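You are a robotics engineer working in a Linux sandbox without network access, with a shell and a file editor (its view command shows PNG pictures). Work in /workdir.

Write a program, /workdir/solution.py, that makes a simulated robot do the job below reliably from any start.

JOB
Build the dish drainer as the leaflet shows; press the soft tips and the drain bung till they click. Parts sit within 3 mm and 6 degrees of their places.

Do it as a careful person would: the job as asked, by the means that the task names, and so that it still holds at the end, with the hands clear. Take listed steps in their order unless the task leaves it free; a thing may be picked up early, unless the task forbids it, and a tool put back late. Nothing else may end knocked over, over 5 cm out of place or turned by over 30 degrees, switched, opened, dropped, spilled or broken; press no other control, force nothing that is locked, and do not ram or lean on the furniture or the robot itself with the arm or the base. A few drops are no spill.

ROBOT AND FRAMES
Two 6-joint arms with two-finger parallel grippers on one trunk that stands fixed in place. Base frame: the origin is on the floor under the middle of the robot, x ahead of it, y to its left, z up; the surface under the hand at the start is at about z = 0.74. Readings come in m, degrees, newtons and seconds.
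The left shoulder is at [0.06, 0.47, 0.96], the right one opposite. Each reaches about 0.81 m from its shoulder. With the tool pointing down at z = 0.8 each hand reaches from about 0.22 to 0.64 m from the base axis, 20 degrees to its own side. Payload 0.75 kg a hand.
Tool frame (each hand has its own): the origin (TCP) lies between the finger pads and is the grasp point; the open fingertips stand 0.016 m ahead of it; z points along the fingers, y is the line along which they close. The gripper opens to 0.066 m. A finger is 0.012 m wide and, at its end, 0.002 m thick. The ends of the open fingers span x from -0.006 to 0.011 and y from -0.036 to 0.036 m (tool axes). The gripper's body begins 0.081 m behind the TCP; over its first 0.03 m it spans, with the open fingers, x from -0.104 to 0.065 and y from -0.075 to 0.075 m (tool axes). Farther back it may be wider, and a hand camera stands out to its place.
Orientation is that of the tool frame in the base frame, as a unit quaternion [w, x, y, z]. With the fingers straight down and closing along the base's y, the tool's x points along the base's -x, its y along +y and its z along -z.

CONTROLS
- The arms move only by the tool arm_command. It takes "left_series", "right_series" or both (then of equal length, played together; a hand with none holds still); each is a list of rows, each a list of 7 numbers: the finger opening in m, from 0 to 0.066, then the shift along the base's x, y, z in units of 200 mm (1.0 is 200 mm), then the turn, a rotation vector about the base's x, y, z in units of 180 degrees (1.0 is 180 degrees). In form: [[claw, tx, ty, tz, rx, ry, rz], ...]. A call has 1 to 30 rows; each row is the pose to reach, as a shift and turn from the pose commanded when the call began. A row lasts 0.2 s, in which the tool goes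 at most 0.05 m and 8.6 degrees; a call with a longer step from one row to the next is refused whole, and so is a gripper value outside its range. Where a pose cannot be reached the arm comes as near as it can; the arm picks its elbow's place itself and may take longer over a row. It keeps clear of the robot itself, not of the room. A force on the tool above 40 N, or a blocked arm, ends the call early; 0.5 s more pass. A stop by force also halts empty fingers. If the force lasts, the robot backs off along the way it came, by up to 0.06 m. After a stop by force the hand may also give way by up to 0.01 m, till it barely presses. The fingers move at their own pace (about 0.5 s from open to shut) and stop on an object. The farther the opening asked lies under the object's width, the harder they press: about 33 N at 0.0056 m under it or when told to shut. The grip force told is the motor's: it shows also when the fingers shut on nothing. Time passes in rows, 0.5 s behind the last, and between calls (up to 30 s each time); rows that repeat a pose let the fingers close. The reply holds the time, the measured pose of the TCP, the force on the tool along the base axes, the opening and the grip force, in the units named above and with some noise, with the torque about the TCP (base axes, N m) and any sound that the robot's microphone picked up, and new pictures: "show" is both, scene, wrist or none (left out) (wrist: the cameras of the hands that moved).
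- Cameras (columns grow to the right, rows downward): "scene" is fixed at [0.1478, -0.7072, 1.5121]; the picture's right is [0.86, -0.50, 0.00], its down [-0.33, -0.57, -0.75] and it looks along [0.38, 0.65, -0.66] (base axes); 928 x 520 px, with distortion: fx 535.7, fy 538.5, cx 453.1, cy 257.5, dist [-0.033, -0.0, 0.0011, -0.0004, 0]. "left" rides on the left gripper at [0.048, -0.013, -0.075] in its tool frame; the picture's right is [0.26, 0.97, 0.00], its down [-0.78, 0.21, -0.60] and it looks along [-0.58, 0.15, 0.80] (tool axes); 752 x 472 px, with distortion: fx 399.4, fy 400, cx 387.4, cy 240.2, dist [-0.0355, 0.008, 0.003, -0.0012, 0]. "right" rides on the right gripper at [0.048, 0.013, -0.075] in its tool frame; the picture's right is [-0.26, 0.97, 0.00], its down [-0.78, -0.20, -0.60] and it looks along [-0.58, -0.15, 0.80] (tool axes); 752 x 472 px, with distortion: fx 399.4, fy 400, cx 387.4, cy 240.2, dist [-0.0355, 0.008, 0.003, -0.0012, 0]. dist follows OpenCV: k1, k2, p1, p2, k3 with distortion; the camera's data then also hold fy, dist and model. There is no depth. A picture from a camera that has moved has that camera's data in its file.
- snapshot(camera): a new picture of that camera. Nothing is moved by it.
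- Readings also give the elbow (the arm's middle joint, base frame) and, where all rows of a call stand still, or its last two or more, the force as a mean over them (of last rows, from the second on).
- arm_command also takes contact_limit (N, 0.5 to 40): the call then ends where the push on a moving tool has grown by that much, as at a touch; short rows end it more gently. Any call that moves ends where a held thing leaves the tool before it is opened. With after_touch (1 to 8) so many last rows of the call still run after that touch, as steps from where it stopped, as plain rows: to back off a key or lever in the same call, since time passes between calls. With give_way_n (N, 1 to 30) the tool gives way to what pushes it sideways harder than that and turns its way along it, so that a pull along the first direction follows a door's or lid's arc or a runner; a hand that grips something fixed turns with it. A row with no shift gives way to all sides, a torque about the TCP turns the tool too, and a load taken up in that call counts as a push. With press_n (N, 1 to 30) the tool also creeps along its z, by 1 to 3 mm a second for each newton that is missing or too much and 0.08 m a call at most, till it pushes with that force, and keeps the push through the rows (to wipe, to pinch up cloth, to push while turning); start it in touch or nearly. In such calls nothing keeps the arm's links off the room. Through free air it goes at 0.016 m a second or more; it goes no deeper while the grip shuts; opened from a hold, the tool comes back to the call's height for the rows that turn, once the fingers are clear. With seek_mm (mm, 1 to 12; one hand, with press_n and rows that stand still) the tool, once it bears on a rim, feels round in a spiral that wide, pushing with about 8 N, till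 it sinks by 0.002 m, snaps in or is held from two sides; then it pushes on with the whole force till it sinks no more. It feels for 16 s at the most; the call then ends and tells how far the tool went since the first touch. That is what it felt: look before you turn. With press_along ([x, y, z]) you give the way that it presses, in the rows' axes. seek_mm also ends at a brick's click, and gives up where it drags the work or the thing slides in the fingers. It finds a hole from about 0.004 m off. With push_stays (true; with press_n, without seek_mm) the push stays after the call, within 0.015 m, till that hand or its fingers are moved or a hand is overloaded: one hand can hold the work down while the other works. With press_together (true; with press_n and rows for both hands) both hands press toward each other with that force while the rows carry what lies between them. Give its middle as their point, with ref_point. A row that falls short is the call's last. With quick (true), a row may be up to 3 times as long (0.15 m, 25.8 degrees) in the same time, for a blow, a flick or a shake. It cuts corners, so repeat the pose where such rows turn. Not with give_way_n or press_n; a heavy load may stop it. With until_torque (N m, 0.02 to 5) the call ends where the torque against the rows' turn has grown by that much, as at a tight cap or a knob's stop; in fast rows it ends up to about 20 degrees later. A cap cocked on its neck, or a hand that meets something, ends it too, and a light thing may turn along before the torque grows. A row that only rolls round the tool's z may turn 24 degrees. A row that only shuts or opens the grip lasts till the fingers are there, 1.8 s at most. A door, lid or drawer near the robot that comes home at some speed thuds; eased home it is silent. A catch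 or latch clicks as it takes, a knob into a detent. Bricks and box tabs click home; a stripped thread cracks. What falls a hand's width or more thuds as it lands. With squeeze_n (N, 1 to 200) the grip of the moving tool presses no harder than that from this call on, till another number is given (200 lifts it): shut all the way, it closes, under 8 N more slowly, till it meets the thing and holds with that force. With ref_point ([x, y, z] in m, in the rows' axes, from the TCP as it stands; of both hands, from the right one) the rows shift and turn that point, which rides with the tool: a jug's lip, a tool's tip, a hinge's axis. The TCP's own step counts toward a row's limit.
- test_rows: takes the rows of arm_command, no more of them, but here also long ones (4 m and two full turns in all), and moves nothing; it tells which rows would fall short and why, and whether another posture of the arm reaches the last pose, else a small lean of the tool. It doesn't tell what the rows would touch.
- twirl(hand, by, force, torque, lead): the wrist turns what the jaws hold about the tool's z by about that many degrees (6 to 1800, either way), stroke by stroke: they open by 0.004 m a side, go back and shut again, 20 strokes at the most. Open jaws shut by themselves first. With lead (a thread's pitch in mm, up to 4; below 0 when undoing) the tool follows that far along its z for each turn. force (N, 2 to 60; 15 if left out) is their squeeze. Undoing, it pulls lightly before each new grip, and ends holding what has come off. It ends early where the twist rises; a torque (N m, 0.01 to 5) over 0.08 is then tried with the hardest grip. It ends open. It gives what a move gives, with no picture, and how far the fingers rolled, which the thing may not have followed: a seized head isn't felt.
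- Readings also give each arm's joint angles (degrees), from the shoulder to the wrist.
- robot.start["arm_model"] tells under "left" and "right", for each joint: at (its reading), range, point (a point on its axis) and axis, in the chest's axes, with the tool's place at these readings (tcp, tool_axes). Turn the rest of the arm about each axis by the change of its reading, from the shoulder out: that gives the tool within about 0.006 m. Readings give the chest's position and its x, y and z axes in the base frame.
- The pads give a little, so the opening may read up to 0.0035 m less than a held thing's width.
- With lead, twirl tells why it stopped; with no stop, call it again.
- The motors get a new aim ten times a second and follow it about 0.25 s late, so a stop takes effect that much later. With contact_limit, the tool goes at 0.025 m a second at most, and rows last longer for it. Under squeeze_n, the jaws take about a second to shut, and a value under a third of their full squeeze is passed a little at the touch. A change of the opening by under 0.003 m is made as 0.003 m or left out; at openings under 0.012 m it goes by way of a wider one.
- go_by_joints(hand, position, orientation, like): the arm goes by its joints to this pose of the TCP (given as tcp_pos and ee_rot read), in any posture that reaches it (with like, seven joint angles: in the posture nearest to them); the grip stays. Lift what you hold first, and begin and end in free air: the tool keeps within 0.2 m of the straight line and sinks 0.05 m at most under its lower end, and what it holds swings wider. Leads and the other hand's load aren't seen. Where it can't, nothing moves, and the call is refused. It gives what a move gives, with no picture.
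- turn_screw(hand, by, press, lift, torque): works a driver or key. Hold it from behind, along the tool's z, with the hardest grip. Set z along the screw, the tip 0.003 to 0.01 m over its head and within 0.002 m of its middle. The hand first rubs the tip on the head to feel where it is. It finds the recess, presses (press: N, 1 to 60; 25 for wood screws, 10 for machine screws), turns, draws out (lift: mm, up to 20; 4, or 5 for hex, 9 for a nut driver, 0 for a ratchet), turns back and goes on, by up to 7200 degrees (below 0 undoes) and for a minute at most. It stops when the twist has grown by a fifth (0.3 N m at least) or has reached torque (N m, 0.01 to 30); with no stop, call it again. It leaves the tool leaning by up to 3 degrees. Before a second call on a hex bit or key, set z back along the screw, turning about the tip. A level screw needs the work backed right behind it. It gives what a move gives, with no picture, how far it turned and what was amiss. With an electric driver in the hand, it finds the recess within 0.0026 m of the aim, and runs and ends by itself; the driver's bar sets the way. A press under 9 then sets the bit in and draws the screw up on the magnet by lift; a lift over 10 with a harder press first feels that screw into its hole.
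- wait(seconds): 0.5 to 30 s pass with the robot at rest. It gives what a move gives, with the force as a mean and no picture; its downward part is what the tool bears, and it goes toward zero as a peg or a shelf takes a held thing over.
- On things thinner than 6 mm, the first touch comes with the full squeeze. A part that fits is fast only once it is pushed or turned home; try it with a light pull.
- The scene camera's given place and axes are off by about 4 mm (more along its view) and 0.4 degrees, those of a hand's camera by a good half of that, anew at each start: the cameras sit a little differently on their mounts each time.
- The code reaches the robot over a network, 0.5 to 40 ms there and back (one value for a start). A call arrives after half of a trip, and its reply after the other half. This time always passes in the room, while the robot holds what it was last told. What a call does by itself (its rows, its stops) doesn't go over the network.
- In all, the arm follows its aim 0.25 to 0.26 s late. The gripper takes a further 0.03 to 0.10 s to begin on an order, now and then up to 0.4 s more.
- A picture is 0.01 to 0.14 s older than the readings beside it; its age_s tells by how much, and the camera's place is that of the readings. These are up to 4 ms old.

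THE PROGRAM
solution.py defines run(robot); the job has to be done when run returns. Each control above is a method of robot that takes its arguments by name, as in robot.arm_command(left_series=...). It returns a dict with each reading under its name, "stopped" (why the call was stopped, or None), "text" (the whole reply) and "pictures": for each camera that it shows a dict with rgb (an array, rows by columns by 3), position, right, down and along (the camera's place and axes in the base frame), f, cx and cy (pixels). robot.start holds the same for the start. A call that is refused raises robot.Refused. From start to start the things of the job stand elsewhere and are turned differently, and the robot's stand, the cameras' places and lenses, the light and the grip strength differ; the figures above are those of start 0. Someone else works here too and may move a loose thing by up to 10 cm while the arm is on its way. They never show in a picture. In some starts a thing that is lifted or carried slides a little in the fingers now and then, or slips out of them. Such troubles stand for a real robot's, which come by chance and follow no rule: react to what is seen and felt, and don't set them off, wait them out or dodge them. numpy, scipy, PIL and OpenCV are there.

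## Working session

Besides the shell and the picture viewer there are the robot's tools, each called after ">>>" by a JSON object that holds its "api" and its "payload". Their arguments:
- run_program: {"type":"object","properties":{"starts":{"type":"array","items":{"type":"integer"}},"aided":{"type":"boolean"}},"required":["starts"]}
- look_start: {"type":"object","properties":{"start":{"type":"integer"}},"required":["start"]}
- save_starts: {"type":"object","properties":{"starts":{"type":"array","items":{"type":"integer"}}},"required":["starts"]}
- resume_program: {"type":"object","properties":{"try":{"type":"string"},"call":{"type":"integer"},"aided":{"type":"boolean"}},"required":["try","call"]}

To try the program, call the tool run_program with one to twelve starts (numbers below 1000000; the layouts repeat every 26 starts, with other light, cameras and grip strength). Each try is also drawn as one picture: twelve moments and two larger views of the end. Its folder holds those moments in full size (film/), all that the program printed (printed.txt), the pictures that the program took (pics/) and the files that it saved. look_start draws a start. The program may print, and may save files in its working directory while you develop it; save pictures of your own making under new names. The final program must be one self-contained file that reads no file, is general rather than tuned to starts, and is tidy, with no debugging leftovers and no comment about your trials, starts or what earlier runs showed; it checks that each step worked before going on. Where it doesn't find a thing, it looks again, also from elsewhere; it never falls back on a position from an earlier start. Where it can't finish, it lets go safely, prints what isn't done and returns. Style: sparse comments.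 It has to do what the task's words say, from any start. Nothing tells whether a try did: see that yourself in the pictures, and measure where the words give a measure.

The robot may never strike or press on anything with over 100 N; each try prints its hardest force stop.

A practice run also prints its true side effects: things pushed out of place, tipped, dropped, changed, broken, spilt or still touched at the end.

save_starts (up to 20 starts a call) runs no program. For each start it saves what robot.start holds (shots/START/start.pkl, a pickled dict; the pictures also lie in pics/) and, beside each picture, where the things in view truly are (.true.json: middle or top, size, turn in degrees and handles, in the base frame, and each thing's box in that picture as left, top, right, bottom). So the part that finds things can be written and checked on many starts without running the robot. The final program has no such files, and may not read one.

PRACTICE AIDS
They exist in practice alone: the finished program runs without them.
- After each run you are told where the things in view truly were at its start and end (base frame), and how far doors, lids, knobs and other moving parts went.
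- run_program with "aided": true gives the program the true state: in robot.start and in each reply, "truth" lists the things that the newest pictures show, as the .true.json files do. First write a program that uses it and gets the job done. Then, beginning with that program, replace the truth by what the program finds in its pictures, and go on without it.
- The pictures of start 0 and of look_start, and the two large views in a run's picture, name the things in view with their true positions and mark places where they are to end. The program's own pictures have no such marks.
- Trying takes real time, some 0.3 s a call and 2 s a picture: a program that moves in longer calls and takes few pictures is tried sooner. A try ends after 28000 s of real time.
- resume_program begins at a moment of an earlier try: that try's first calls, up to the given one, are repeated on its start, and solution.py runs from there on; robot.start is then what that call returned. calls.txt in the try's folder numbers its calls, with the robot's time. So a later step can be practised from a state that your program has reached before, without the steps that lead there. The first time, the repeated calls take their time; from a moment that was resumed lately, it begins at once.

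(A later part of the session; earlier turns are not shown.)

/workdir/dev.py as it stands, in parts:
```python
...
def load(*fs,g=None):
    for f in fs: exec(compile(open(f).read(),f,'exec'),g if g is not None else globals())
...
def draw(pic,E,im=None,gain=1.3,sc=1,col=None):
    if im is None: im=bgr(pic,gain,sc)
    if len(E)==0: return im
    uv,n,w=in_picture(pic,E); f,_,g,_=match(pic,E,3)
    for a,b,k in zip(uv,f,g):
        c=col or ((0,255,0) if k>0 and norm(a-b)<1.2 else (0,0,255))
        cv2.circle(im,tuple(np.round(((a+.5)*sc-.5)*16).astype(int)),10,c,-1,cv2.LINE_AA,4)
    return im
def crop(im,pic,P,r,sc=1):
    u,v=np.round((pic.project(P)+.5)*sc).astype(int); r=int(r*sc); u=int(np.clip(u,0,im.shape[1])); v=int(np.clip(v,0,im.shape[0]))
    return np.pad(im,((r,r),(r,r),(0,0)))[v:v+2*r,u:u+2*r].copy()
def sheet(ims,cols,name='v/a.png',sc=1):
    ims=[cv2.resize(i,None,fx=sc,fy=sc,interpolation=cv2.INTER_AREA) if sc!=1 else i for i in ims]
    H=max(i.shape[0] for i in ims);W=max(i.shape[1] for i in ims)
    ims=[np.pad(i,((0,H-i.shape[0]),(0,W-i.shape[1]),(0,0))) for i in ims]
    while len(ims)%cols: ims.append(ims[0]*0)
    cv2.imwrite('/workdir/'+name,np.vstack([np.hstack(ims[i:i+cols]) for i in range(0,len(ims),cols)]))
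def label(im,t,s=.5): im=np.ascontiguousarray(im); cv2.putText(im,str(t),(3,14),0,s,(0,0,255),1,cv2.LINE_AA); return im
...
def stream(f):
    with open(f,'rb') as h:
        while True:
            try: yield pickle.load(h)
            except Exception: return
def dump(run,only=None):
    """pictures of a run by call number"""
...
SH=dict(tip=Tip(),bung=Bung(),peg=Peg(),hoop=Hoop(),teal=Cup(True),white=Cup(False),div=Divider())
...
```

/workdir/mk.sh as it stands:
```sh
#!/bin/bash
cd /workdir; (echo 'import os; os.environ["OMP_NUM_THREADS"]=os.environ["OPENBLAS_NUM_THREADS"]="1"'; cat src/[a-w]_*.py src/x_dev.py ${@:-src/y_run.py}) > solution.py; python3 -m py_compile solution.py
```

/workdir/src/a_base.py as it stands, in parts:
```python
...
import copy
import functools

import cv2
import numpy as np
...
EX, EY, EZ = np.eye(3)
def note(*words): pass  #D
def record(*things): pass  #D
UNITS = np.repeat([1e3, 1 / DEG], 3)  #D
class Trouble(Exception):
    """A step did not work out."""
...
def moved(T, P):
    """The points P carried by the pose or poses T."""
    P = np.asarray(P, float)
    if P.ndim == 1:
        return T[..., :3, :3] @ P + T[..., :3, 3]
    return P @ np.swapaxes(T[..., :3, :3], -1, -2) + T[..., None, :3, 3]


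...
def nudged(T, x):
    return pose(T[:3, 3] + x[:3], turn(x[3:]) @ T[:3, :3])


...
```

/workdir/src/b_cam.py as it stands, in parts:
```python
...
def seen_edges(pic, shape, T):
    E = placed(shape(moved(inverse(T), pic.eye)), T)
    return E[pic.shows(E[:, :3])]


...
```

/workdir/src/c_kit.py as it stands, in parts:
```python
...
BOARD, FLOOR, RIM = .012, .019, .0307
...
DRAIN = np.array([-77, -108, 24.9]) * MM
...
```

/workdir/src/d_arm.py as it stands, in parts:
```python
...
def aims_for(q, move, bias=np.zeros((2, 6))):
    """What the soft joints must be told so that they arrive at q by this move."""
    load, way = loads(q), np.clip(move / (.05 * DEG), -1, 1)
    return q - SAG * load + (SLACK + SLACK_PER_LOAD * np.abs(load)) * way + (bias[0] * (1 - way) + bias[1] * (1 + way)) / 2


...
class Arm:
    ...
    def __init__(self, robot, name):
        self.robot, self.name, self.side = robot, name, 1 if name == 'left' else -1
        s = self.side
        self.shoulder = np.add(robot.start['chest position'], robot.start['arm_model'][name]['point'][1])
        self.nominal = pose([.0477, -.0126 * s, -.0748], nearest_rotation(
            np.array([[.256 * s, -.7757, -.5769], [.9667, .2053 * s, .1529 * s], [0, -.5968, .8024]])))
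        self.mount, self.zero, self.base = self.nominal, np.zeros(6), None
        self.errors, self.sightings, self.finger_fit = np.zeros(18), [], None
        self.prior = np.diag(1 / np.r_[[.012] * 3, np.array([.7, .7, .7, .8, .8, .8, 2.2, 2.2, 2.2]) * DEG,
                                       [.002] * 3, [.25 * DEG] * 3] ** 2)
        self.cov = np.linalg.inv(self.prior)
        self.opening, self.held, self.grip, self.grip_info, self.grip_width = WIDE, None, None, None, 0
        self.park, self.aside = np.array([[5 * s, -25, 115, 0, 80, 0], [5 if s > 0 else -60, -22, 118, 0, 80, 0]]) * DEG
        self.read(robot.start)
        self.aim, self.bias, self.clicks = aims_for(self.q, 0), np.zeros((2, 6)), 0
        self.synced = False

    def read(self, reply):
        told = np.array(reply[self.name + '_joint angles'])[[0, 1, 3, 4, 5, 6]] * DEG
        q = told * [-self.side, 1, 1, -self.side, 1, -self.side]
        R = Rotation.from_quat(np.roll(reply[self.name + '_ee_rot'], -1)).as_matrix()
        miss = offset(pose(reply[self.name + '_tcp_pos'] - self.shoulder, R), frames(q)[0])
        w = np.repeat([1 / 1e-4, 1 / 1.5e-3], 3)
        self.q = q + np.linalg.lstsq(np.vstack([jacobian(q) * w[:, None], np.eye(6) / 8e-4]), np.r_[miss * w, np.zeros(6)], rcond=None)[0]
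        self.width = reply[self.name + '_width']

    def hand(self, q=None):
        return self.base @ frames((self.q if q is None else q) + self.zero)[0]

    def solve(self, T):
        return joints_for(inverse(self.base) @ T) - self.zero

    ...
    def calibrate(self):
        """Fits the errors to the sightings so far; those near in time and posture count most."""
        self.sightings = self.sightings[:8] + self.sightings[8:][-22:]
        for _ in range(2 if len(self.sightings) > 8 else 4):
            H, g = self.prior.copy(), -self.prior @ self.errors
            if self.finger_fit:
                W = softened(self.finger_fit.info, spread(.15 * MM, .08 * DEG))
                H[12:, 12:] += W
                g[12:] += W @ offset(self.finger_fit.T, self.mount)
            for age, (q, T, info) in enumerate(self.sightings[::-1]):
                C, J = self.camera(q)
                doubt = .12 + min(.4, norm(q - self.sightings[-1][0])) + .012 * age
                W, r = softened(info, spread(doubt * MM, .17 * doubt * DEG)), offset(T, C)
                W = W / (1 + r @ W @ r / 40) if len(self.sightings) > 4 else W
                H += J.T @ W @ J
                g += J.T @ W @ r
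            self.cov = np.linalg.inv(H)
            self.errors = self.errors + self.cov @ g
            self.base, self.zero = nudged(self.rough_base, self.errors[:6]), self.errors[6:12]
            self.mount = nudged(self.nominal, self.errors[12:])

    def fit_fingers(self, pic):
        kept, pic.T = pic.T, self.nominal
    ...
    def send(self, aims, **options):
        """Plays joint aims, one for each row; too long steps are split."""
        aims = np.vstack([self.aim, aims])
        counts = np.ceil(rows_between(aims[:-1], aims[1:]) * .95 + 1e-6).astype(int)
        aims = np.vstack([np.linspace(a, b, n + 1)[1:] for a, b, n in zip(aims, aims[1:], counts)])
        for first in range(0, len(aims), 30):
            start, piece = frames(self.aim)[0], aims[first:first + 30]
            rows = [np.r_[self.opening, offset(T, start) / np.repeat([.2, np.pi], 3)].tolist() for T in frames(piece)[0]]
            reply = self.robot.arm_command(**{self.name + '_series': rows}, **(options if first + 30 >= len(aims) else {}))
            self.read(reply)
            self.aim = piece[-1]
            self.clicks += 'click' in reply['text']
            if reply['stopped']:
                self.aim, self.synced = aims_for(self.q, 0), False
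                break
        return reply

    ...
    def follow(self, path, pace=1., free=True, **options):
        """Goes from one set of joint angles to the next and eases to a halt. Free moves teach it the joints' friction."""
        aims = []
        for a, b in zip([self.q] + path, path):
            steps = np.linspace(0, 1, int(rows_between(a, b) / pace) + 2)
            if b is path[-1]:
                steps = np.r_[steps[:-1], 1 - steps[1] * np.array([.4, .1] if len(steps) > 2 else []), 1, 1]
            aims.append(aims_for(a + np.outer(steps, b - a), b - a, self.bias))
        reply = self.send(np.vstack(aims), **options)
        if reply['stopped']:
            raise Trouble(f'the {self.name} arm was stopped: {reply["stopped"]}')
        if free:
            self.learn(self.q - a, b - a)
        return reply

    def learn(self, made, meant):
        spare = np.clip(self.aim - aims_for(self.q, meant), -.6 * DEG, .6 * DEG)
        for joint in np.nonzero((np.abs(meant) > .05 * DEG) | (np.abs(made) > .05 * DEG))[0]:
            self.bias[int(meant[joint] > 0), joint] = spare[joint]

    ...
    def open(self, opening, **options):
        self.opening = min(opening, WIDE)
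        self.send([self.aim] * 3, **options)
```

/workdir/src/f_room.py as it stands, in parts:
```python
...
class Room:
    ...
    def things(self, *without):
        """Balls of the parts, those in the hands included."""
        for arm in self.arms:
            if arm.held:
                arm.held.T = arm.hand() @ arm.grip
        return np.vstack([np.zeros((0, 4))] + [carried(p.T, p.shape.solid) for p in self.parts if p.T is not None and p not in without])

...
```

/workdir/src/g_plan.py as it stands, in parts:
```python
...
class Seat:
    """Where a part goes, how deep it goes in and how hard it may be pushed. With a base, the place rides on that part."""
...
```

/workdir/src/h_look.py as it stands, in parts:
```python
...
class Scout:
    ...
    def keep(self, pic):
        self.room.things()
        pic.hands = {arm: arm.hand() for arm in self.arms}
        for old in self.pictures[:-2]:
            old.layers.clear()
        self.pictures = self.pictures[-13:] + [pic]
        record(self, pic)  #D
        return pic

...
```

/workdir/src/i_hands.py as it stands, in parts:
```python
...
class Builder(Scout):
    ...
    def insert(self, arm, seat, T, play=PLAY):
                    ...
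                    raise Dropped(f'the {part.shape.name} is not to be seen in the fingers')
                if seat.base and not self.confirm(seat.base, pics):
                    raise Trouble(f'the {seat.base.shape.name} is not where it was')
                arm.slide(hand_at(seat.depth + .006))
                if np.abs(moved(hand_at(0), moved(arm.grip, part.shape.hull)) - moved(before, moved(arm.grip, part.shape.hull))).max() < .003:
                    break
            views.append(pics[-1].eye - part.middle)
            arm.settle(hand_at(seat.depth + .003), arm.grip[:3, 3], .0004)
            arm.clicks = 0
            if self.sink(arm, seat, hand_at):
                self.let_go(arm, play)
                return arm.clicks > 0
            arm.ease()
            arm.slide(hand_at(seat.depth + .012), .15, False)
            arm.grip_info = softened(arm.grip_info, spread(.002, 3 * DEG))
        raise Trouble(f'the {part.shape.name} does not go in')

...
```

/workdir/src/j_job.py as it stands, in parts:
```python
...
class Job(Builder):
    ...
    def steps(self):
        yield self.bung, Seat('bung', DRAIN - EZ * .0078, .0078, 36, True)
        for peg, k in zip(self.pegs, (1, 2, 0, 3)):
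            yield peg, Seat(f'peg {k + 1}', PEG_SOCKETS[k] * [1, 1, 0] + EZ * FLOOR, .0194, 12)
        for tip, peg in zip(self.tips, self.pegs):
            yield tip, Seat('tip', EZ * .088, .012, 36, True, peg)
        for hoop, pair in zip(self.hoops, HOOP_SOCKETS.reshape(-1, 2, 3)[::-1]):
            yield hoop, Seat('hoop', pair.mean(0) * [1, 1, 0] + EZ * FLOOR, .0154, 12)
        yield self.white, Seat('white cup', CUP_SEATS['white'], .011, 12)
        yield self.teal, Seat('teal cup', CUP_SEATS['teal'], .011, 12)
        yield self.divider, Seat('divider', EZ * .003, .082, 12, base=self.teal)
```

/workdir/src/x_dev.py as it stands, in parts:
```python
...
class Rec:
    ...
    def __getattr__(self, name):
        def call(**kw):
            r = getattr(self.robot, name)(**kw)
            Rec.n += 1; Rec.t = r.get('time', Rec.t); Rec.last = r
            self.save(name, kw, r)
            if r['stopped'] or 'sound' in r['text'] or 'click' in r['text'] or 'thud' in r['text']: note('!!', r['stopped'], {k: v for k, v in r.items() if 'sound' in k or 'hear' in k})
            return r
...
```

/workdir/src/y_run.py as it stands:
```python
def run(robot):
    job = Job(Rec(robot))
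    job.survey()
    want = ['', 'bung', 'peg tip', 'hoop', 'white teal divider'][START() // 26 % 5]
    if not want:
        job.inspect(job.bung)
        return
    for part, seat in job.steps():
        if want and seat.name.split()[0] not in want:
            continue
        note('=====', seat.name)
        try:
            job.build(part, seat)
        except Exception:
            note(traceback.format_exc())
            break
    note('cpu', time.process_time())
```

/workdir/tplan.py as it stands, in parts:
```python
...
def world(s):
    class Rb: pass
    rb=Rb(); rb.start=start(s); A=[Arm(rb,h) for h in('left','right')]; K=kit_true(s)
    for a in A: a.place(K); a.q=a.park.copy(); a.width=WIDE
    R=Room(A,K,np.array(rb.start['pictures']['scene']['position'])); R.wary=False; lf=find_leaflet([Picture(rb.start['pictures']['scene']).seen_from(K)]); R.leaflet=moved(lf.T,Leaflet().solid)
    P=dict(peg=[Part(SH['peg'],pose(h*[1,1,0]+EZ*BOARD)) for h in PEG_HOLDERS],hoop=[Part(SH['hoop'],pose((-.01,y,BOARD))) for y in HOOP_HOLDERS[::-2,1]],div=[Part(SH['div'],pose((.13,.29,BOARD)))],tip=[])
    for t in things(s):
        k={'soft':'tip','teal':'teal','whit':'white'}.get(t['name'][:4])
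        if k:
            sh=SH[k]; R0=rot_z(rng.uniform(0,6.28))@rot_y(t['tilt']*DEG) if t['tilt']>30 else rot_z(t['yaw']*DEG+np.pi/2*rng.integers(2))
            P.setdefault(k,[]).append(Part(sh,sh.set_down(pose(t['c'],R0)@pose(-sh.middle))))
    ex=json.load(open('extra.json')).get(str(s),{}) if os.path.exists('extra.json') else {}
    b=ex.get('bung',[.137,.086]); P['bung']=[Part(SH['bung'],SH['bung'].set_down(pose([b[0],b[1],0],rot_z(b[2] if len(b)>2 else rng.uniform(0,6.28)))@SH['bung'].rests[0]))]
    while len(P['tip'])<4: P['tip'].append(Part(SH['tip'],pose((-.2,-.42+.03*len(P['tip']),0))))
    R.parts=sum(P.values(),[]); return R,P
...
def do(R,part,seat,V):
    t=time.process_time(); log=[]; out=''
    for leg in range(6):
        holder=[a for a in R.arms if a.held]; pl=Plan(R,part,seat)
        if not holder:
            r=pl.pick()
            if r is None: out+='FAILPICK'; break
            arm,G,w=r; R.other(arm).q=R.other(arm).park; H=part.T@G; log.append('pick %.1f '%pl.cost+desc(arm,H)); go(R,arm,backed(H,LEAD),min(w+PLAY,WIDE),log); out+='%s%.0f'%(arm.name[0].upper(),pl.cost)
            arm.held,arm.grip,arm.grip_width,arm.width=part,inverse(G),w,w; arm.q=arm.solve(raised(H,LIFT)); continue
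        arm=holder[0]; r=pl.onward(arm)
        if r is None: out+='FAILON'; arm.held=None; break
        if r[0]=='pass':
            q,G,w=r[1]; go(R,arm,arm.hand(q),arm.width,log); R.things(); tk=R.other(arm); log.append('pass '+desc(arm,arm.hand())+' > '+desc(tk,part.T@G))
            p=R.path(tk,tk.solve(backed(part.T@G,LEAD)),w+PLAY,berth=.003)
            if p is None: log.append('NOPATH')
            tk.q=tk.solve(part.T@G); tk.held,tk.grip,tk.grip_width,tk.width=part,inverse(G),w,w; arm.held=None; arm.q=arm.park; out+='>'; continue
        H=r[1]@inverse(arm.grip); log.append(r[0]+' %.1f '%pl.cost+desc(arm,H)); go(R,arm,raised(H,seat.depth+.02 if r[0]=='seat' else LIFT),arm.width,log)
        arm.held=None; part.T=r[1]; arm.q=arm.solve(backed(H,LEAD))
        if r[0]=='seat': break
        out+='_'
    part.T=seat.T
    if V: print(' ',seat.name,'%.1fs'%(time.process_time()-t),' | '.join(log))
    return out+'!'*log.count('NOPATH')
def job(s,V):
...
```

View /workdir/v/a.png

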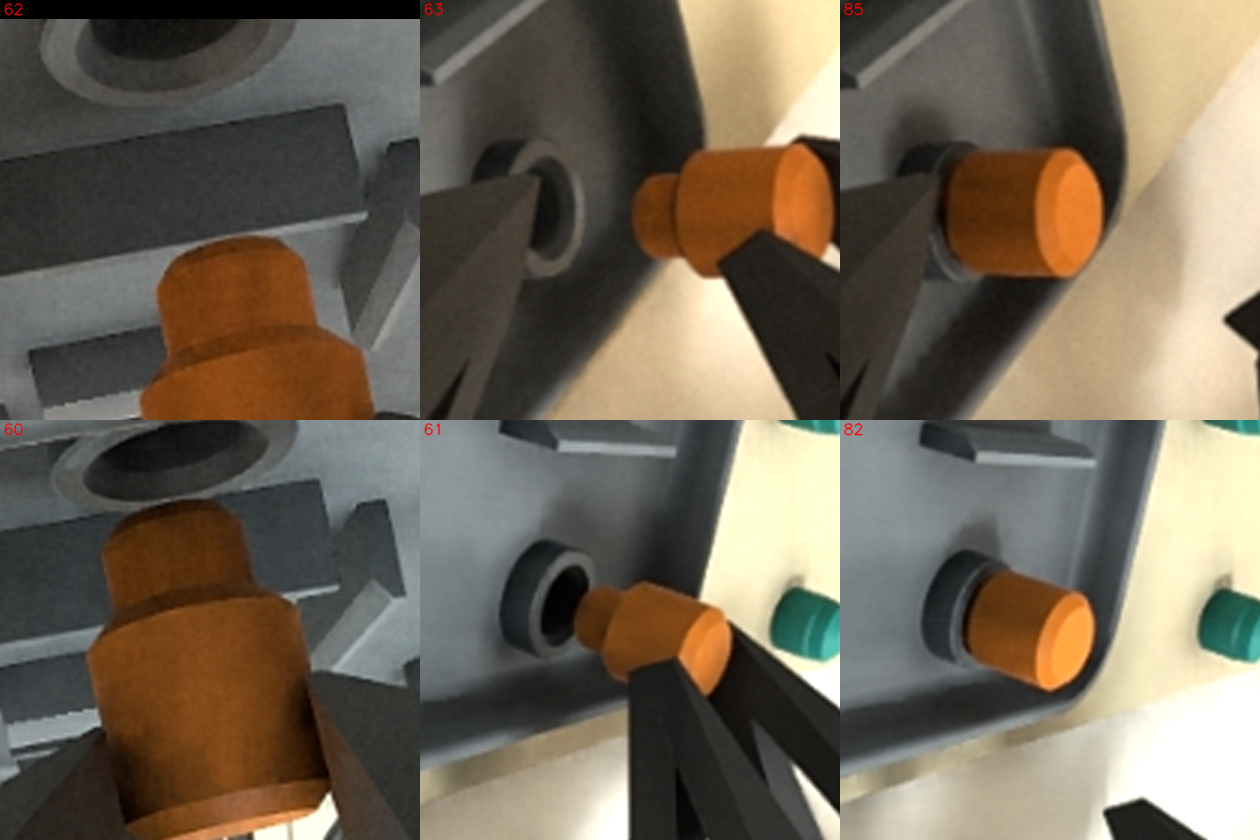

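```bash
cd /workdir && python3 - <<'E'
def sub(f,a,b,n=1):
    s=open('src/'+f).read(); assert a in s,(f,a); open('src/'+f,'w').write(s.replace(a,b) if n==0 else s.replace(a,b,n))
sub('d_arm.py',"""            self.clicks += 'click' in reply['text']
""","""            for sound in re.findall('snap|click|pop', str(reply.get('heard'))):
                self.clicked = sound != 'pop'
""")
sub('d_arm.py',"self.aim, self.bias, self.clicks = aims_for(self.q, 0), np.zeros((2, 6)), 0","self.aim, self.bias, self.clicked = aims_for(self.q, 0), np.zeros((2, 6)), False")
sub('d_arm.py',"""        self.width = reply[self.name + '_width']
""","""        self.width = reply[self.name + '_width']
        self.carry()

    def carry(self):
        if self.held:
            self.held.T = self.hand() @ self.grip
""")
sub('d_arm.py',"""            self.mount = nudged(self.nominal, self.errors[12:])
""","""            self.mount = nudged(self.nominal, self.errors[12:])
        self.carry()
""")
sub('d_arm.py',"""        if free:
            self.learn(self.q - Q[0], meant[-1])
""","""        trace(self.name, free, Q[0], Q[-1], meant[-1], self.aim, self.q, self.bias.copy())  #D
        if free:
            self.learn(self.q - Q[0], meant[-1])
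""")
sub('a_base.py',"import functools\n","import functools\nimport re\n")
sub('a_base.py',"def record(*things): pass  #D\n","def record(*things): pass  #D\ndef trace(*things): pass  #D\n")
sub('f_room.py',"""        for arm in self.arms:
            if arm.held:
                arm.held.T = arm.hand() @ arm.grip
""","")
sub('h_look.py',"        self.room.things()\n        pic.hands","        pic.hands")
sub('h_look.py',"            self.room.things()\n","            arm.carry()\n")
sub('i_hands.py',"        self.room.things()\n","",0)
sub('i_hands.py',"arm.clicks = 0","arm.clicked = False")
sub('i_hands.py',"arm.clicks > 0","arm.clicked",0)
sub('i_hands.py',"arm.clicks","arm.clicked",0)
sub('j_job.py',"Seat('bung', DRAIN - EZ * .0078, .0078, 36, True)","Seat('bung', DRAIN * [1, 1, 0] + EZ * FLOOR, .0059, 24, True)")
sub('j_job.py',".012, 36, True",".012, 24, True")
sub('x_dev.py',"""if r['stopped'] or 'sound' in r['text'] or 'click' in r['text'] or 'thud' in r['text']: note('!!', r['stopped'], {k: v for k, v in r.items() if 'sound' in k or 'hear' in k})""","""if r['stopped'] or r.get('heard'): note('!!', (r['stopped'] or '')[:90], r.get('heard'))""")
s=open('src/x_dev.py').read()
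s+='''TRACE = open('trace.pkl', 'wb')
STATES = open('states.pkl', 'wb')
def trace(*things): pickle.dump((Rec.n,) + things, TRACE); TRACE.flush()
def state(job):
    parts = job.room.parts
    pickle.dump(dict(n=Rec.n, kit=job.kit, leaflet=job.room.leaflet, parts=[(p.shape.name, p.T, p.seat and p.seat.name) for p in parts],
                     arms=[dict({k: getattr(a, k) for k in 'base zero mount q width opening grip grip_width'.split()}, held=a.held and parts.index(a.held)) for a in job.arms]), STATES); STATES.flush()
'''
open('src/x_dev.py','w').write(s)
sub('y_run.py',"        note('=====', seat.name)\n","        note('=====', seat.name); state(job)\n")
sub('y_run.py',"            note(traceback.format_exc())\n","            note(''.join(l for l in traceback.format_exc().splitlines(True) if '^^' not in l and '~~' not in l)[-600:]); state(job)\n")
s=open('tplan.py').read().replace("R.things();","arm.carry();")
open('tplan.py','w').write(s)
import json,numpy as np
ex=json.load(open('extra.json'))
for s,(x,y,a,b) in {9:(173.15,254.46,-.98,-.19),14:(157.35,217.5,-.93,.38),18:(104,261.6,-.98,.22),20:(197.3,284.9,-.84,-.53),10:(-137.8,-17.9,.98,-.17)}.items():
    ex[str(s)]={'bung':[x/1e3,y/1e3,float(np.arctan2(b,a))]}
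json.dump(ex,open('extra.json','w'))
E
cat > lg.sh <<'E'
#!/bin/bash
# lg.sh run [pattern to drop]
sed -n '/=====/,$p' /workdir/runs/$1/log.txt | grep -vE "${2:-travel|  look|settle}" | sed -E 's/  +/ /g; s/\[ /[/g' | cut -c1-${W:-170}
E
chmod +x lg.sh; ./mk.sh
```

```text
(no output)
```

>>> {"api": "run_program", "payload": {"starts": [34,60,52,112], "aided": true}}

```text
start 34: the program ran to its end; ended at 124 s after 54 calls; force stops 0; side effects: none; picture: runs/014_start34/film.png
truly, at the start (base frame, m): plate hoop middle [0.518, 0.368, 0.798], turned -90.0 degrees; plate hoop middle [0.518, 0.332, 0.798], turned -90.0 degrees; plate hoop middle [0.518, 0.296, 0.798], turned -90.0 degrees; plate hoop middle [0.518, 0.26, 0.798], turned -90.0 degrees; plate hoop middle [0.518, 0.224, 0.798], turned -90.0 degrees; plate hoop middle [0.518, 0.188, 0.798], turned -90.0 degrees; bamboo peg middle [0.533, -0.202, 0.802], turned 90.0 degrees; bamboo peg middle [0.533, -0.252, 0.802], turned 90.0 degrees; bamboo peg middle [0.533, -0.302, 0.802], turned 90.0 degrees; bamboo peg middle [0.533, -0.352, 0.802], turned 90.0 degrees; white cutlery cup middle [0.656, -0.196, 0.794], turned -175.0 degrees; teal cutlery cup middle [0.665, -0.384, 0.794], turned -113.0 degrees; orange cup divider middle [0.658, 0.293, 0.803], turned -90.0 degrees; soft peg tip middle [0.565, -0.318, 0.762], turned -9.0 degrees; soft peg tip middle [0.561, -0.385, 0.762], turned 84.0 degrees; soft peg tip middle [0.574, -0.264, 0.762], turned -36.0 degrees
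truly, at the end (base frame, m): plate hoop middle [0.518, 0.368, 0.798], turned -90.0 degrees; plate hoop middle [0.518, 0.332, 0.798], turned -90.0 degrees; plate hoop middle [0.518, 0.296, 0.798], turned -90.0 degrees; plate hoop middle [0.518, 0.26, 0.798], turned -90.0 degrees; plate hoop middle [0.518, 0.224, 0.798], turned -90.0 degrees; plate hoop middle [0.518, 0.188, 0.798], turned -90.0 degrees; bamboo peg middle [0.533, -0.202, 0.802], turned 90.0 degrees; bamboo peg middle [0.533, -0.252, 0.802], turned 90.0 degrees; bamboo peg middle [0.533, -0.302, 0.802], turned 90.0 degrees; bamboo peg middle [0.533, -0.352, 0.802], turned 90.0 degrees; white cutlery cup middle [0.656, -0.196, 0.794], turned -175.0 degrees; teal cutlery cup middle [0.665, -0.384, 0.794], turned -113.0 degrees; orange cup divider middle [0.658, 0.293, 0.803], turned -90.0 degrees; soft peg tip middle [0.565, -0.318, 0.762], turned -9.0 degrees; soft peg tip middle [0.561, -0.385, 0.762], turned 84.0 degrees; soft peg tip middle [0.574, -0.264, 0.762], turned -36.0 degrees

start 60: the program ran to its end; ended at 576 s after 313 calls; force stops 0; side effects: none; picture: runs/014_start60/film.png
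truly, at the start (base frame, m): plate hoop middle [0.518, 0.368, 0.798], turned -90.0 degrees; plate hoop middle [0.518, 0.332, 0.798], turned -90.0 degrees; plate hoop middle [0.518, 0.296, 0.798], turned -90.0 degrees; plate hoop middle [0.518, 0.26, 0.798], turned -90.0 degrees; plate hoop middle [0.518, 0.224, 0.798], turned -90.0 degrees; plate hoop middle [0.518, 0.188, 0.798], turned -90.0 degrees; bamboo peg middle [0.533, -0.202, 0.802], turned 90.0 degrees; bamboo peg middle [0.533, -0.252, 0.802], turned 90.0 degrees; bamboo peg middle [0.533, -0.302, 0.802], turned 90.0 degrees; bamboo peg middle [0.533, -0.352, 0.802], turned 90.0 degrees; white cutlery cup middle [0.656, -0.196, 0.794], turned -175.0 degrees; teal cutlery cup middle [0.665, -0.384, 0.794], turned -113.0 degrees; orange cup divider middle [0.658, 0.293, 0.803], turned -90.0 degrees; soft peg tip middle [0.565, -0.318, 0.762], turned -9.0 degrees; soft peg tip middle [0.561, -0.385, 0.762], turned 84.0 degrees; soft peg tip middle [0.574, -0.264, 0.762], turned -36.0 degrees
truly, at the end (base frame, m): plate hoop middle [0.518, 0.368, 0.798], turned -90.0 degrees; plate hoop middle [0.518, 0.332, 0.798], turned -90.0 degrees; plate hoop middle [0.518, 0.296, 0.798], turned -90.0 degrees; plate hoop middle [0.518, 0.26, 0.798], turned -90.0 degrees; plate hoop middle [0.518, 0.224, 0.798], turned -90.0 degrees; plate hoop middle [0.518, 0.188, 0.798], turned -90.0 degrees; bamboo peg middle [0.596, 0.071, 0.808], turned 135.0 degrees; bamboo peg middle [0.596, 0.019, 0.808], turned 168.0 degrees; bamboo peg middle [0.596, 0.123, 0.808], turned -71.0 degrees; bamboo peg middle [0.596, -0.033, 0.808], turned 162.0 degrees; white cutlery cup middle [0.656, -0.196, 0.794], turned -175.0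 degrees; teal cutlery cup middle [0.665, -0.384, 0.794], turned -113.0 degrees; orange cup divider middle [0.658, 0.293, 0.803], turned -90.0 degrees; soft peg tip middle [0.596, -0.033, 0.855], turned 79.0 degrees; soft peg tip middle [0.596, 0.019, 0.855], turned -166.0 degrees; soft peg tip middle [0.596, 0.123, 0.855], turned 69.0 degrees

start 52: the program ran to its end; ended at 556 s after 288 calls; force stops 0; side effects: drainer tip0 is still touched; picture: runs/014_start52/film.png
truly, at the start (base frame, m): plate hoop middle [0.518, 0.368, 0.798], turned -90.0 degrees; plate hoop middle [0.518, 0.332, 0.798], turned -90.0 degrees; plate hoop middle [0.518, 0.296, 0.798], turned -90.0 degrees; plate hoop middle [0.518, 0.26, 0.798], turned -90.0 degrees; plate hoop middle [0.518, 0.224, 0.798], turned -90.0 degrees; plate hoop middle [0.518, 0.188, 0.798], turned -90.0 degrees; bamboo peg middle [0.533, -0.202, 0.802], turned 90.0 degrees; bamboo peg middle [0.533, -0.252, 0.802], turned 90.0 degrees; bamboo peg middle [0.533, -0.302, 0.802], turned 90.0 degrees; bamboo peg middle [0.533, -0.352, 0.802], turned 90.0 degrees; white cutlery cup middle [0.629, -0.431, 0.788], turned -73.0 degrees; teal cutlery cup middle [0.659, -0.251, 0.794], turned 108.0 degrees; orange cup divider middle [0.658, 0.293, 0.803], turned -90.0 degrees; soft peg tip middle [0.361, -0.361, 0.75], turned -105.0 degrees; soft peg tip middle [0.397, -0.266, 0.75], turned -93.0 degrees; soft peg tip middle [0.48, -0.232, 0.762], turned 151.0 degrees
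truly, at the end (base frame, m): plate hoop middle [0.518, 0.368, 0.798], turned -90.0 degrees; plate hoop middle [0.518, 0.332, 0.798], turned -90.0 degrees; plate hoop middle [0.518, 0.296, 0.798], turned -90.0 degrees; plate hoop middle [0.518, 0.26, 0.798], turned -90.0 degrees; plate hoop middle [0.518, 0.224, 0.798], turned -90.0 degrees; plate hoop middle [0.518, 0.188, 0.798], turned -90.0 degrees; bamboo peg middle [0.596, 0.071, 0.808], turned 131.0 degrees; bamboo peg middle [0.596, 0.019, 0.808], turned 166.0 degrees; bamboo peg middle [0.566, 0.117, 0.776], turned -81.0 degrees; bamboo peg middle [0.596, -0.033, 0.808], turned 166.0 degrees; white cutlery cup middle [0.629, -0.431, 0.788], turned -73.0 degrees; teal cutlery cup middle [0.659, -0.251, 0.794], turned 108.0 degrees; orange cup divider middle [0.658, 0.293, 0.803], turned -90.0 degrees; soft peg tip middle [0.594, 0.124, 0.897], turned 125.0 degrees; soft peg tip middle [0.596, 0.071, 0.855], turned 58.0 degrees; soft peg tip middle [0.596, 0.019, 0.855], turned -136.0 degrees

start 112: the program ran to its end; ended at 182 s after 85 calls; force stops 0; side effects: none; picture: runs/014_start112/film.png
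truly, at the start (base frame, m): plate hoop middle [0.518, 0.368, 0.798], turned -90.0 degrees; plate hoop middle [0.518, 0.332, 0.798], turned -90.0 degrees; plate hoop middle [0.518, 0.296, 0.798], turned -90.0 degrees; plate hoop middle [0.518, 0.26, 0.798], turned -90.0 degrees; plate hoop middle [0.518, 0.224, 0.798], turned -90.0 degrees; plate hoop middle [0.518, 0.188, 0.798], turned -90.0 degrees; bamboo peg middle [0.533, -0.202, 0.802], turned 90.0 degrees; bamboo peg middle [0.533, -0.252, 0.802], turned 90.0 degrees; bamboo peg middle [0.533, -0.302, 0.802], turned 90.0 degrees; bamboo peg middle [0.533, -0.352, 0.802], turned 90.0 degrees; white cutlery cup middle [0.656, -0.196, 0.794], turned -175.0 degrees; teal cutlery cup middle [0.665, -0.384, 0.794], turned -113.0 degrees; orange cup divider middle [0.658, 0.293, 0.803], turned -90.0 degrees; soft peg tip middle [0.565, -0.318, 0.762], turned -9.0 degrees; soft peg tip middle [0.561, -0.385, 0.762], turned 84.0 degrees; soft peg tip middle [0.574, -0.264, 0.762], turned -36.0 degrees
truly, at the end (base frame, m): plate hoop middle [0.518, 0.368, 0.798], turned -90.0 degrees; plate hoop middle [0.518, 0.332, 0.798], turned -90.0 degrees; plate hoop middle [0.518, 0.296, 0.798], turned -90.0 degrees; plate hoop middle [0.518, 0.26, 0.798], turned -90.0 degrees; plate hoop middle [0.518, 0.224, 0.798], turned -90.0 degrees; plate hoop middle [0.518, 0.188, 0.798], turned -90.0 degrees; bamboo peg middle [0.533, -0.202, 0.802], turned 90.0 degrees; bamboo peg middle [0.533, -0.252, 0.802], turned 90.0 degrees; bamboo peg middle [0.533, -0.302, 0.802], turned 90.0 degrees; bamboo peg middle [0.533, -0.352, 0.802], turned 90.0 degrees; white cutlery cup middle [0.579, -0.106, 0.8], turned 178.0 degrees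; teal cutlery cup middle [0.509, -0.106, 0.8], turned -90.0 degrees; orange cup divider middle [0.658, 0.293, 0.803], turned -90.0 degrees; soft peg tip middle [0.565, -0.318, 0.762], turned -9.0 degrees; soft peg tip middle [0.561, -0.385, 0.762], turned 84.0 degrees; soft peg tip middle [0.574, -0.264, 0.762], turned -36.0 degrees
```

```bash
cd /workdir; ./lg.sh 014_start34 | tail -12; echo; ./lg.sh 014_start60 | sed -n '/peg 1/,$p' | grep -v "sink [0-9]" | head -75
```

```text
27 81| confirm bung share 0.92 support 41 [0.02 0.35 0.95 -0.16 0.02 -0.13]
34 90| grasp bung left width 15.8 [-1.45 0.25 -0.92 0.23 0.11 -0.74]
36 93| NEXT seat 1.2
39 105| measure bung share 0.74 support 39 [-0.53 -0.12 2.43 0.16 -0.95 -0.17] [0.21 0.15 0.28 1.5 1.58 1.54]
45 113| sink 5.9 height 4.9 [0.29 1.28] False 0.0166
46 114| sink 2.9 height 3.6 [0.23 0.28] False 0.0166
47 116| sink 0.0 height 1.0 [0.05 0.08] False 0.0166
48 117| sink force 4 [-6.0, 13.0, 11.3] None height 0.6 [0.09 -0.42] False 0.0166
49 118| !! snap
49 118| sink force 8 [-2.6, 7.4, 14.2] None height -0.2 [-0.94 -0.68] True 0.0166
54 124| check bung share 0.61 support 13 [-0.03 -0.1 2.28 0.43 -0.32 -0. ] [0.68 0.86 1.06 2.26 2.02 2.5 ]
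54 124| cpu 8.306422422

84 167| ===== peg 1
84 167| PICK peg right 4.5 [21.8 27.73 95.68 -10.39 39.78 26.7 ] [-0.34 0. -0.94] [0.42 0. 93.6 ]
86 171| confirm peg share 0.86 support 76 [0.15 -0.15 0.03 -0.05 0.13 0. ]
92 179| grasp peg right width 8.4 [1.59 1.35 1.58 -0.04 -0.38 0.2 ]
94 183| NEXT pass 4.6
97 190| measure peg share 0.82 support 60 [-1.49 -0.29 -1.5 0.24 -0.32 -0.02] [1.96 0.25 0.95 0.69 1.46 1.8 ]
102 196| grasp peg left width 8.4 [-0.5 -0.18 -0. 0.02 -0.04 -0.08]
105 201| NEXT seat 1.1
108 210| measure peg share 0.93 support 70 [-0.41 0.11 0.14 0.09 0.38 -0.03] [0.09 0.1 0.33 1.81 0.3 0.87]
120 226| sink force 4 [1.1, 0.0, 10.3] None height -0.6 [-0.17 0.08] False 0.0084
125 233| check peg 1 share 0.82 support 53 [-0.52 0.3 -0.89 -1.04 0.4 0. ] [0.42 0.95 1.36 1.95 0.57 2.5 ]
125 233| ===== peg 4
125 233| PICK peg right 0.8 [26.39 30.4 96.49 -43.5 51.66 96.95] [-0.57 0. -0.82] [-1.1 1.1 93.45]
127 239| confirm peg share 0.94 support 87 [0.42 -0.08 -0.08 0.51 0.25 -0. ]
134 248| grasp peg right width 8.4 [-0.07 0.21 0.74 -0.45 0.04 0.34]
136 252| NEXT seat 0.4
139 261| measure peg share 1.00 support 82 [-0.21 0.38 -0.76 -0.27 -0.19 0.14] [0.31 0.15 0.21 1.15 0.46 1.61]
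146 270| sink force 4 [-8.4, -7.0, 2.2] None height 14.2 [-4.82 -2.35] False 0.0084
147 272| sink force 8 [-9.2, -8.1, 6.4] None height 4.9 [-7.1 -3.57] False 0.0084
148 273| sink force 12 [-11.2, -10.8, 12.8] None height 1.4 [-6.84 -3.24] False 0.0084
153 279| check peg 4 share 0.73 support 29 [-0.63 -0.29 0.2 -0.25 0.1 0. ] [0.57 0.86 1.67 1.98 1.23 2.5 ]
153 279| ===== tip
155 287| inspect tip [-79.98 -394.7 22. ] [-0.01 0.02 1. ] share 0.69 rival 0.61 1
156 291| inspect tip [-79.95 -394.69 21.91] [-0.01 0.01 1. ] share 0.71 rival 0.52 1
156 291| PICK tip right 2.9 [34.84 44.78 100.73 -53.66 73.21 142.71] [-0.82 0. -0.57] [0. 6.88 19.98]
159 297| confirm tip share 0.96 support 35 [0.08 -0.09 0.59 0.93 0.4 0.03]
166 307| grasp tip right width 14.0 [-0.64 -0.52 -0.52 -0.49 0.17 0.17]
168 310| NEXT seat 2.2
172 326| measure tip share 0.65 support 22 [-0.21 1.41 0.35 -1.33 -1.83 2.08] [0.28 0.23 0.38 1.81 1.37 1.59]
172 326| confirm peg share 0.97 support 127 [-0.15 -0.05 -0.11 0.07 0.03 -0. ]
180 337| sink force 4 [-18.2, -19.1, 2.7] None height 1.7 [-3. -2.51] False 0.0176
181 338| sink force 8 [14.0, 14.9, 11.9] None height -2.1 [-2.3 -1.79] False 0.0176
182 340| sink force 12 [-11.5, -9.7, 16.1] None height -2.3 [-3.42 -1.94] False 0.0176
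183 341| !! snap
183 341| sink force 16 [-10.1, -10.8, 21.1] None height -2.9 [-4.42 -3.24] True 0.0176
188 348| check tip share 0.77 support 23 [0.14 0.3 -0.96 -0.19 0.69 -0. ] [0.42 0.84 0.4 2.15 1.82 2.5 ]
188 348| ===== tip
190 357| inspect tip [33.29 -388.01 21.66] [0.01 -0.01 1. ] share 0.76 rival 0.58 1
190 357| PICK tip right 1.8 [25.26 45.68 89.14 -56.81 55.18 117.03] [-0.71 0. -0.71] [-3.75 3.75 21.05]
192 363| confirm tip share 0.95 support 37 [-0.14 0.27 0.78 0.34 0.47 0.11]
200 373| grasp tip right width 17.6 [0.17 -0.77 0.71 -0.69 0.11 0.57]
202 377| NEXT seat 0.7
205 384| measure tip share 0.89 support 43 [0.42 -0.29 1.62 0.68 -2.18 -0.66] [0.24 0.18 0.27 1.62 1.59 1.63]
205 384| confirm peg share 0.91 support 82 [-1.32 -6.2 -2.54 -0.43 1.66 0.18]
208 388| measure tip share 0.81 support 41 [0.01 -0.03 -0.05 0.15 -0.4 -0.13] [0.2 0.15 0.23 1.56 1.24 1.6 ]
208 388| confirm peg share 0.94 support 133 [0.85 3.73 -0.15 2.05 -0.4 0.3 ]
219 402| sink force 4 [-17.5, -14.1, 8.1] None height -0.3 [-1. -0.05] False 0.0176
220 404| !! snap
220 404| sink force 8 [-1.5, -0.3, 14.0] None height -1.5 [-0.92 -1.55] True 0.0176
225 410| check tip share 0.82 support 24 [0.53 0.07 -1.05 -0.16 -0.73 0.02] [0.35 0.87 0.33 2. 1.6 2.5 ]
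225 410| ===== tip
227 418| inspect tip [46.14 -266.9 21.81] [0. -0.03 1. ] share 0.91 rival 0.59 1
227 418| PICK tip right 4.9 [20.59 55.12 56.35 3.14 69.42 5.96] [0. 0. -1.] [2.9 0.78 22. ]
229 428| confirm tip share 0.92 support 31 [-0.18 -0.18 0.13 -0.75 0.17 -0.12]
233 433| grasp tip right width 14.0 [0.85 0.59 -1.15 -0.41 0.14 0.07]
235 437| NEXT lay 4.2
237 446| measure tip share 0.75 support 9 [-1.93 0. 1.08 -0.1 -4.73 -0.02] [0.45 0.5 1.26 1.86 2.99 1.97]
240 450| lay tip right [0.27 0.87 -0.69 0.05 0.17 -0.1 ]
244 456| PICK tip left 1.4 [-56.86 43.67 84.67 -16.09 35.12 50.92] [-0.34 0. -0.94] [0.55 0.55 22.39]
248 466| confirm tip share 0.88 support 35 [-0.66 0.19 0.54 0.3 -0.24 -0.01]
256 477| grasp tip left width 14.0 [-0.6 -1.32 1.7 -0.14 -0.08 -0.19]
258 480| NEXT seat 0.5
261 490| measure tip share 0.64 support 17 [-2.18 0.12 -1.73 0.29 -1.64 0.04] [0.44 0.46 0.33 1.87 3.04 1.92]
261 490| confirm peg share 0.90 support 94 [0.17 -0.44 0.54 0.73 -0.48 -0.01]
272 505| sink force 4 [-10.8, 7.6, 6.1] None height 0.2 [-1.58 -0.39] False 0.0178
273 506| !! snap
273 506| sink force 8 [16.0, -11.4, 15.3] None height -1.0 [-2.09 -1.17] True 0.0176
278 512| check tip share 1.00 support 26 [0.22 -0.06 -1.22 0.13 0.18 -0. ] [0.3 0.9 0.66 2.43 1.73 2.5 ]
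278 512| ===== tip
280 520| inspect tip [37.32 -320.98 21.96] [-0.01 0.01 1. ] share 0.87 rival 0.59 1
280 520| PICK tip right 1.6 [27.98 43.01 89.63 -49.62 43.76 97.79] [-0.57 0. -0.82] [-2.52 2.52 21.82]
283 529| confirm tip share 0.97 support 40 [-0.55 0.35 0.66 0.31 0.2 -0.05]
290 538| grasp tip right width 14.0 [1.64 0.51 0.4 0.13 0.05 -0.17]
292 542| NEXT seat 0.6
296 554| measure tip share 0.62 support 20 [-1.72 0.9 0.37 -0.82 -1.69 0.86] [0.52 0.35 0.42 1.86 3.69 1.87]
```

```bash
cd /workdir && ./lg.sh 014_start52 | sed -n '/peg 1/,/peg 4/p' | cut -c1-150;  ./lg.sh 014_start52 | tail -8
```

```text
86 167| ===== peg 1
86 167| PICK peg right 4.4 [22.04 28.37 94.74 -11.73 41.1 30.64] [-0.34 0. -0.94] [0.42 0. 93.6 ]
88 171| confirm peg share 0.93 support 81 [0.29 -0.14 -0.39 0.12 0.11 -0. ]
97 182| grasp peg right width 8.5 [-0.74 -0.53 0.11 -0.07 0.3 -0.28]
99 186| NEXT pass 4.6
102 195| measure peg share 0.85 support 81 [3.21 -0.53 -2.11 0.18 2.25 0.01] [1.22 0.13 0.14 0.76 1.61 1.85]
110 205| grasp peg left width 8.1 [-0.22 -0.22 -1.32 0.25 0.01 0.03]
113 210| NEXT seat 1.1
116 219| measure peg share 0.75 support 48 [1.01 0.56 -0.98 -0.15 1.72 0.51] [0.13 0.14 0.81 1.83 0.7 0.85]
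122 226| sink 19.4 height 18.7 [-0.04 -0.13] False 0.008
123 227| sink 16.4 height 18.5 [0.15 -0.07] False 0.008
124 229| sink 13.4 height 18.1 [2.12 -0.24] False 0.008
125 230| sink force 4 [2.7, 0.6, 9.4] None height 17.1 [3.18 1.44] False 0.0078
126 232| sink force 8 [5.1, -3.6, 14.6] None height 14.8 [-0.77 0.07] False 0.0063
127 233| sink force 12 [-0.6, -1.1, 20.8] None height 5.8 [-9.61 -4.06] False 0.0058
132 239| check peg 1 share 0.25 support 15 [0.21 -0.09 -1.24 0.67 1.58 0. ] [0.57 0.94 1.05 1.74 0.6 2.5 ]
132 239| ===== peg 4
 job.build(part, seat)
 File "solution.py", line 1915, in build
 self.insert(holder, seat, how)
 File "solution.py", line 1814, in insert
 raise Trouble(f'the {seat.base.shape.name} is not where it was')
<run_path>.Trouble: the peg is not where it was

288 556| cpu 39.268496136
```

```bash
cd /workdir && cat > t.py <<'E'
from dev import *
R=list(stream('runs/014_start52/replies.pkl'))
print([t for t in R[116][2]['truth']][:2] if isinstance(R[116][2]['truth'],list) else R[116][2]['truth'])
for run,n in(('014_start34',54),('014_start60',188),('014_start60',278)):
    r=list(stream('runs/%s/replies.pkl'%run))[n][2]['truth']; r=r if isinstance(r,list) else r['things']
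    print([(t['name'],t['centre'],t.get('tilt')) for t in r if 'bung' in t['name'] or 'tip' in t['name'] and t['centre'][2]>.8])
D=dump('014_start52',range(95,135)); ims=[]
for n,p in D.items():
    T=p.parts[2][1]; im=draw(p,seen_edges(p,SH['peg'].edges,T),gain=1.5,sc=1.5); ims.append(label(crop(im,p,moved(T,[0,0,.04]),190,1.5),n))
sheet(ims,4,sc=.7)
E
python3 t.py | cut -c1-900
```

```text
[{'name': 'plate hoop', 'centre': [0.518, 0.368, 0.798], 'size': [0.006, 0.097, 0.091], 'yaw': -90.0, 'tilt': 0, 'foot_top_z': [0.752, 0.843]}, {'name': 'plate hoop', 'centre': [0.518, 0.332, 0.798], 'size': [0.006, 0.097, 0.091], 'yaw': -90.0, 'tilt': 0, 'foot_top_z': [0.752, 0.843]}]
[]
[]
[('soft peg tip', [0.596, 0.019, 0.855], 0), ('soft peg tip', [0.596, 0.123, 0.855], 0)]
```

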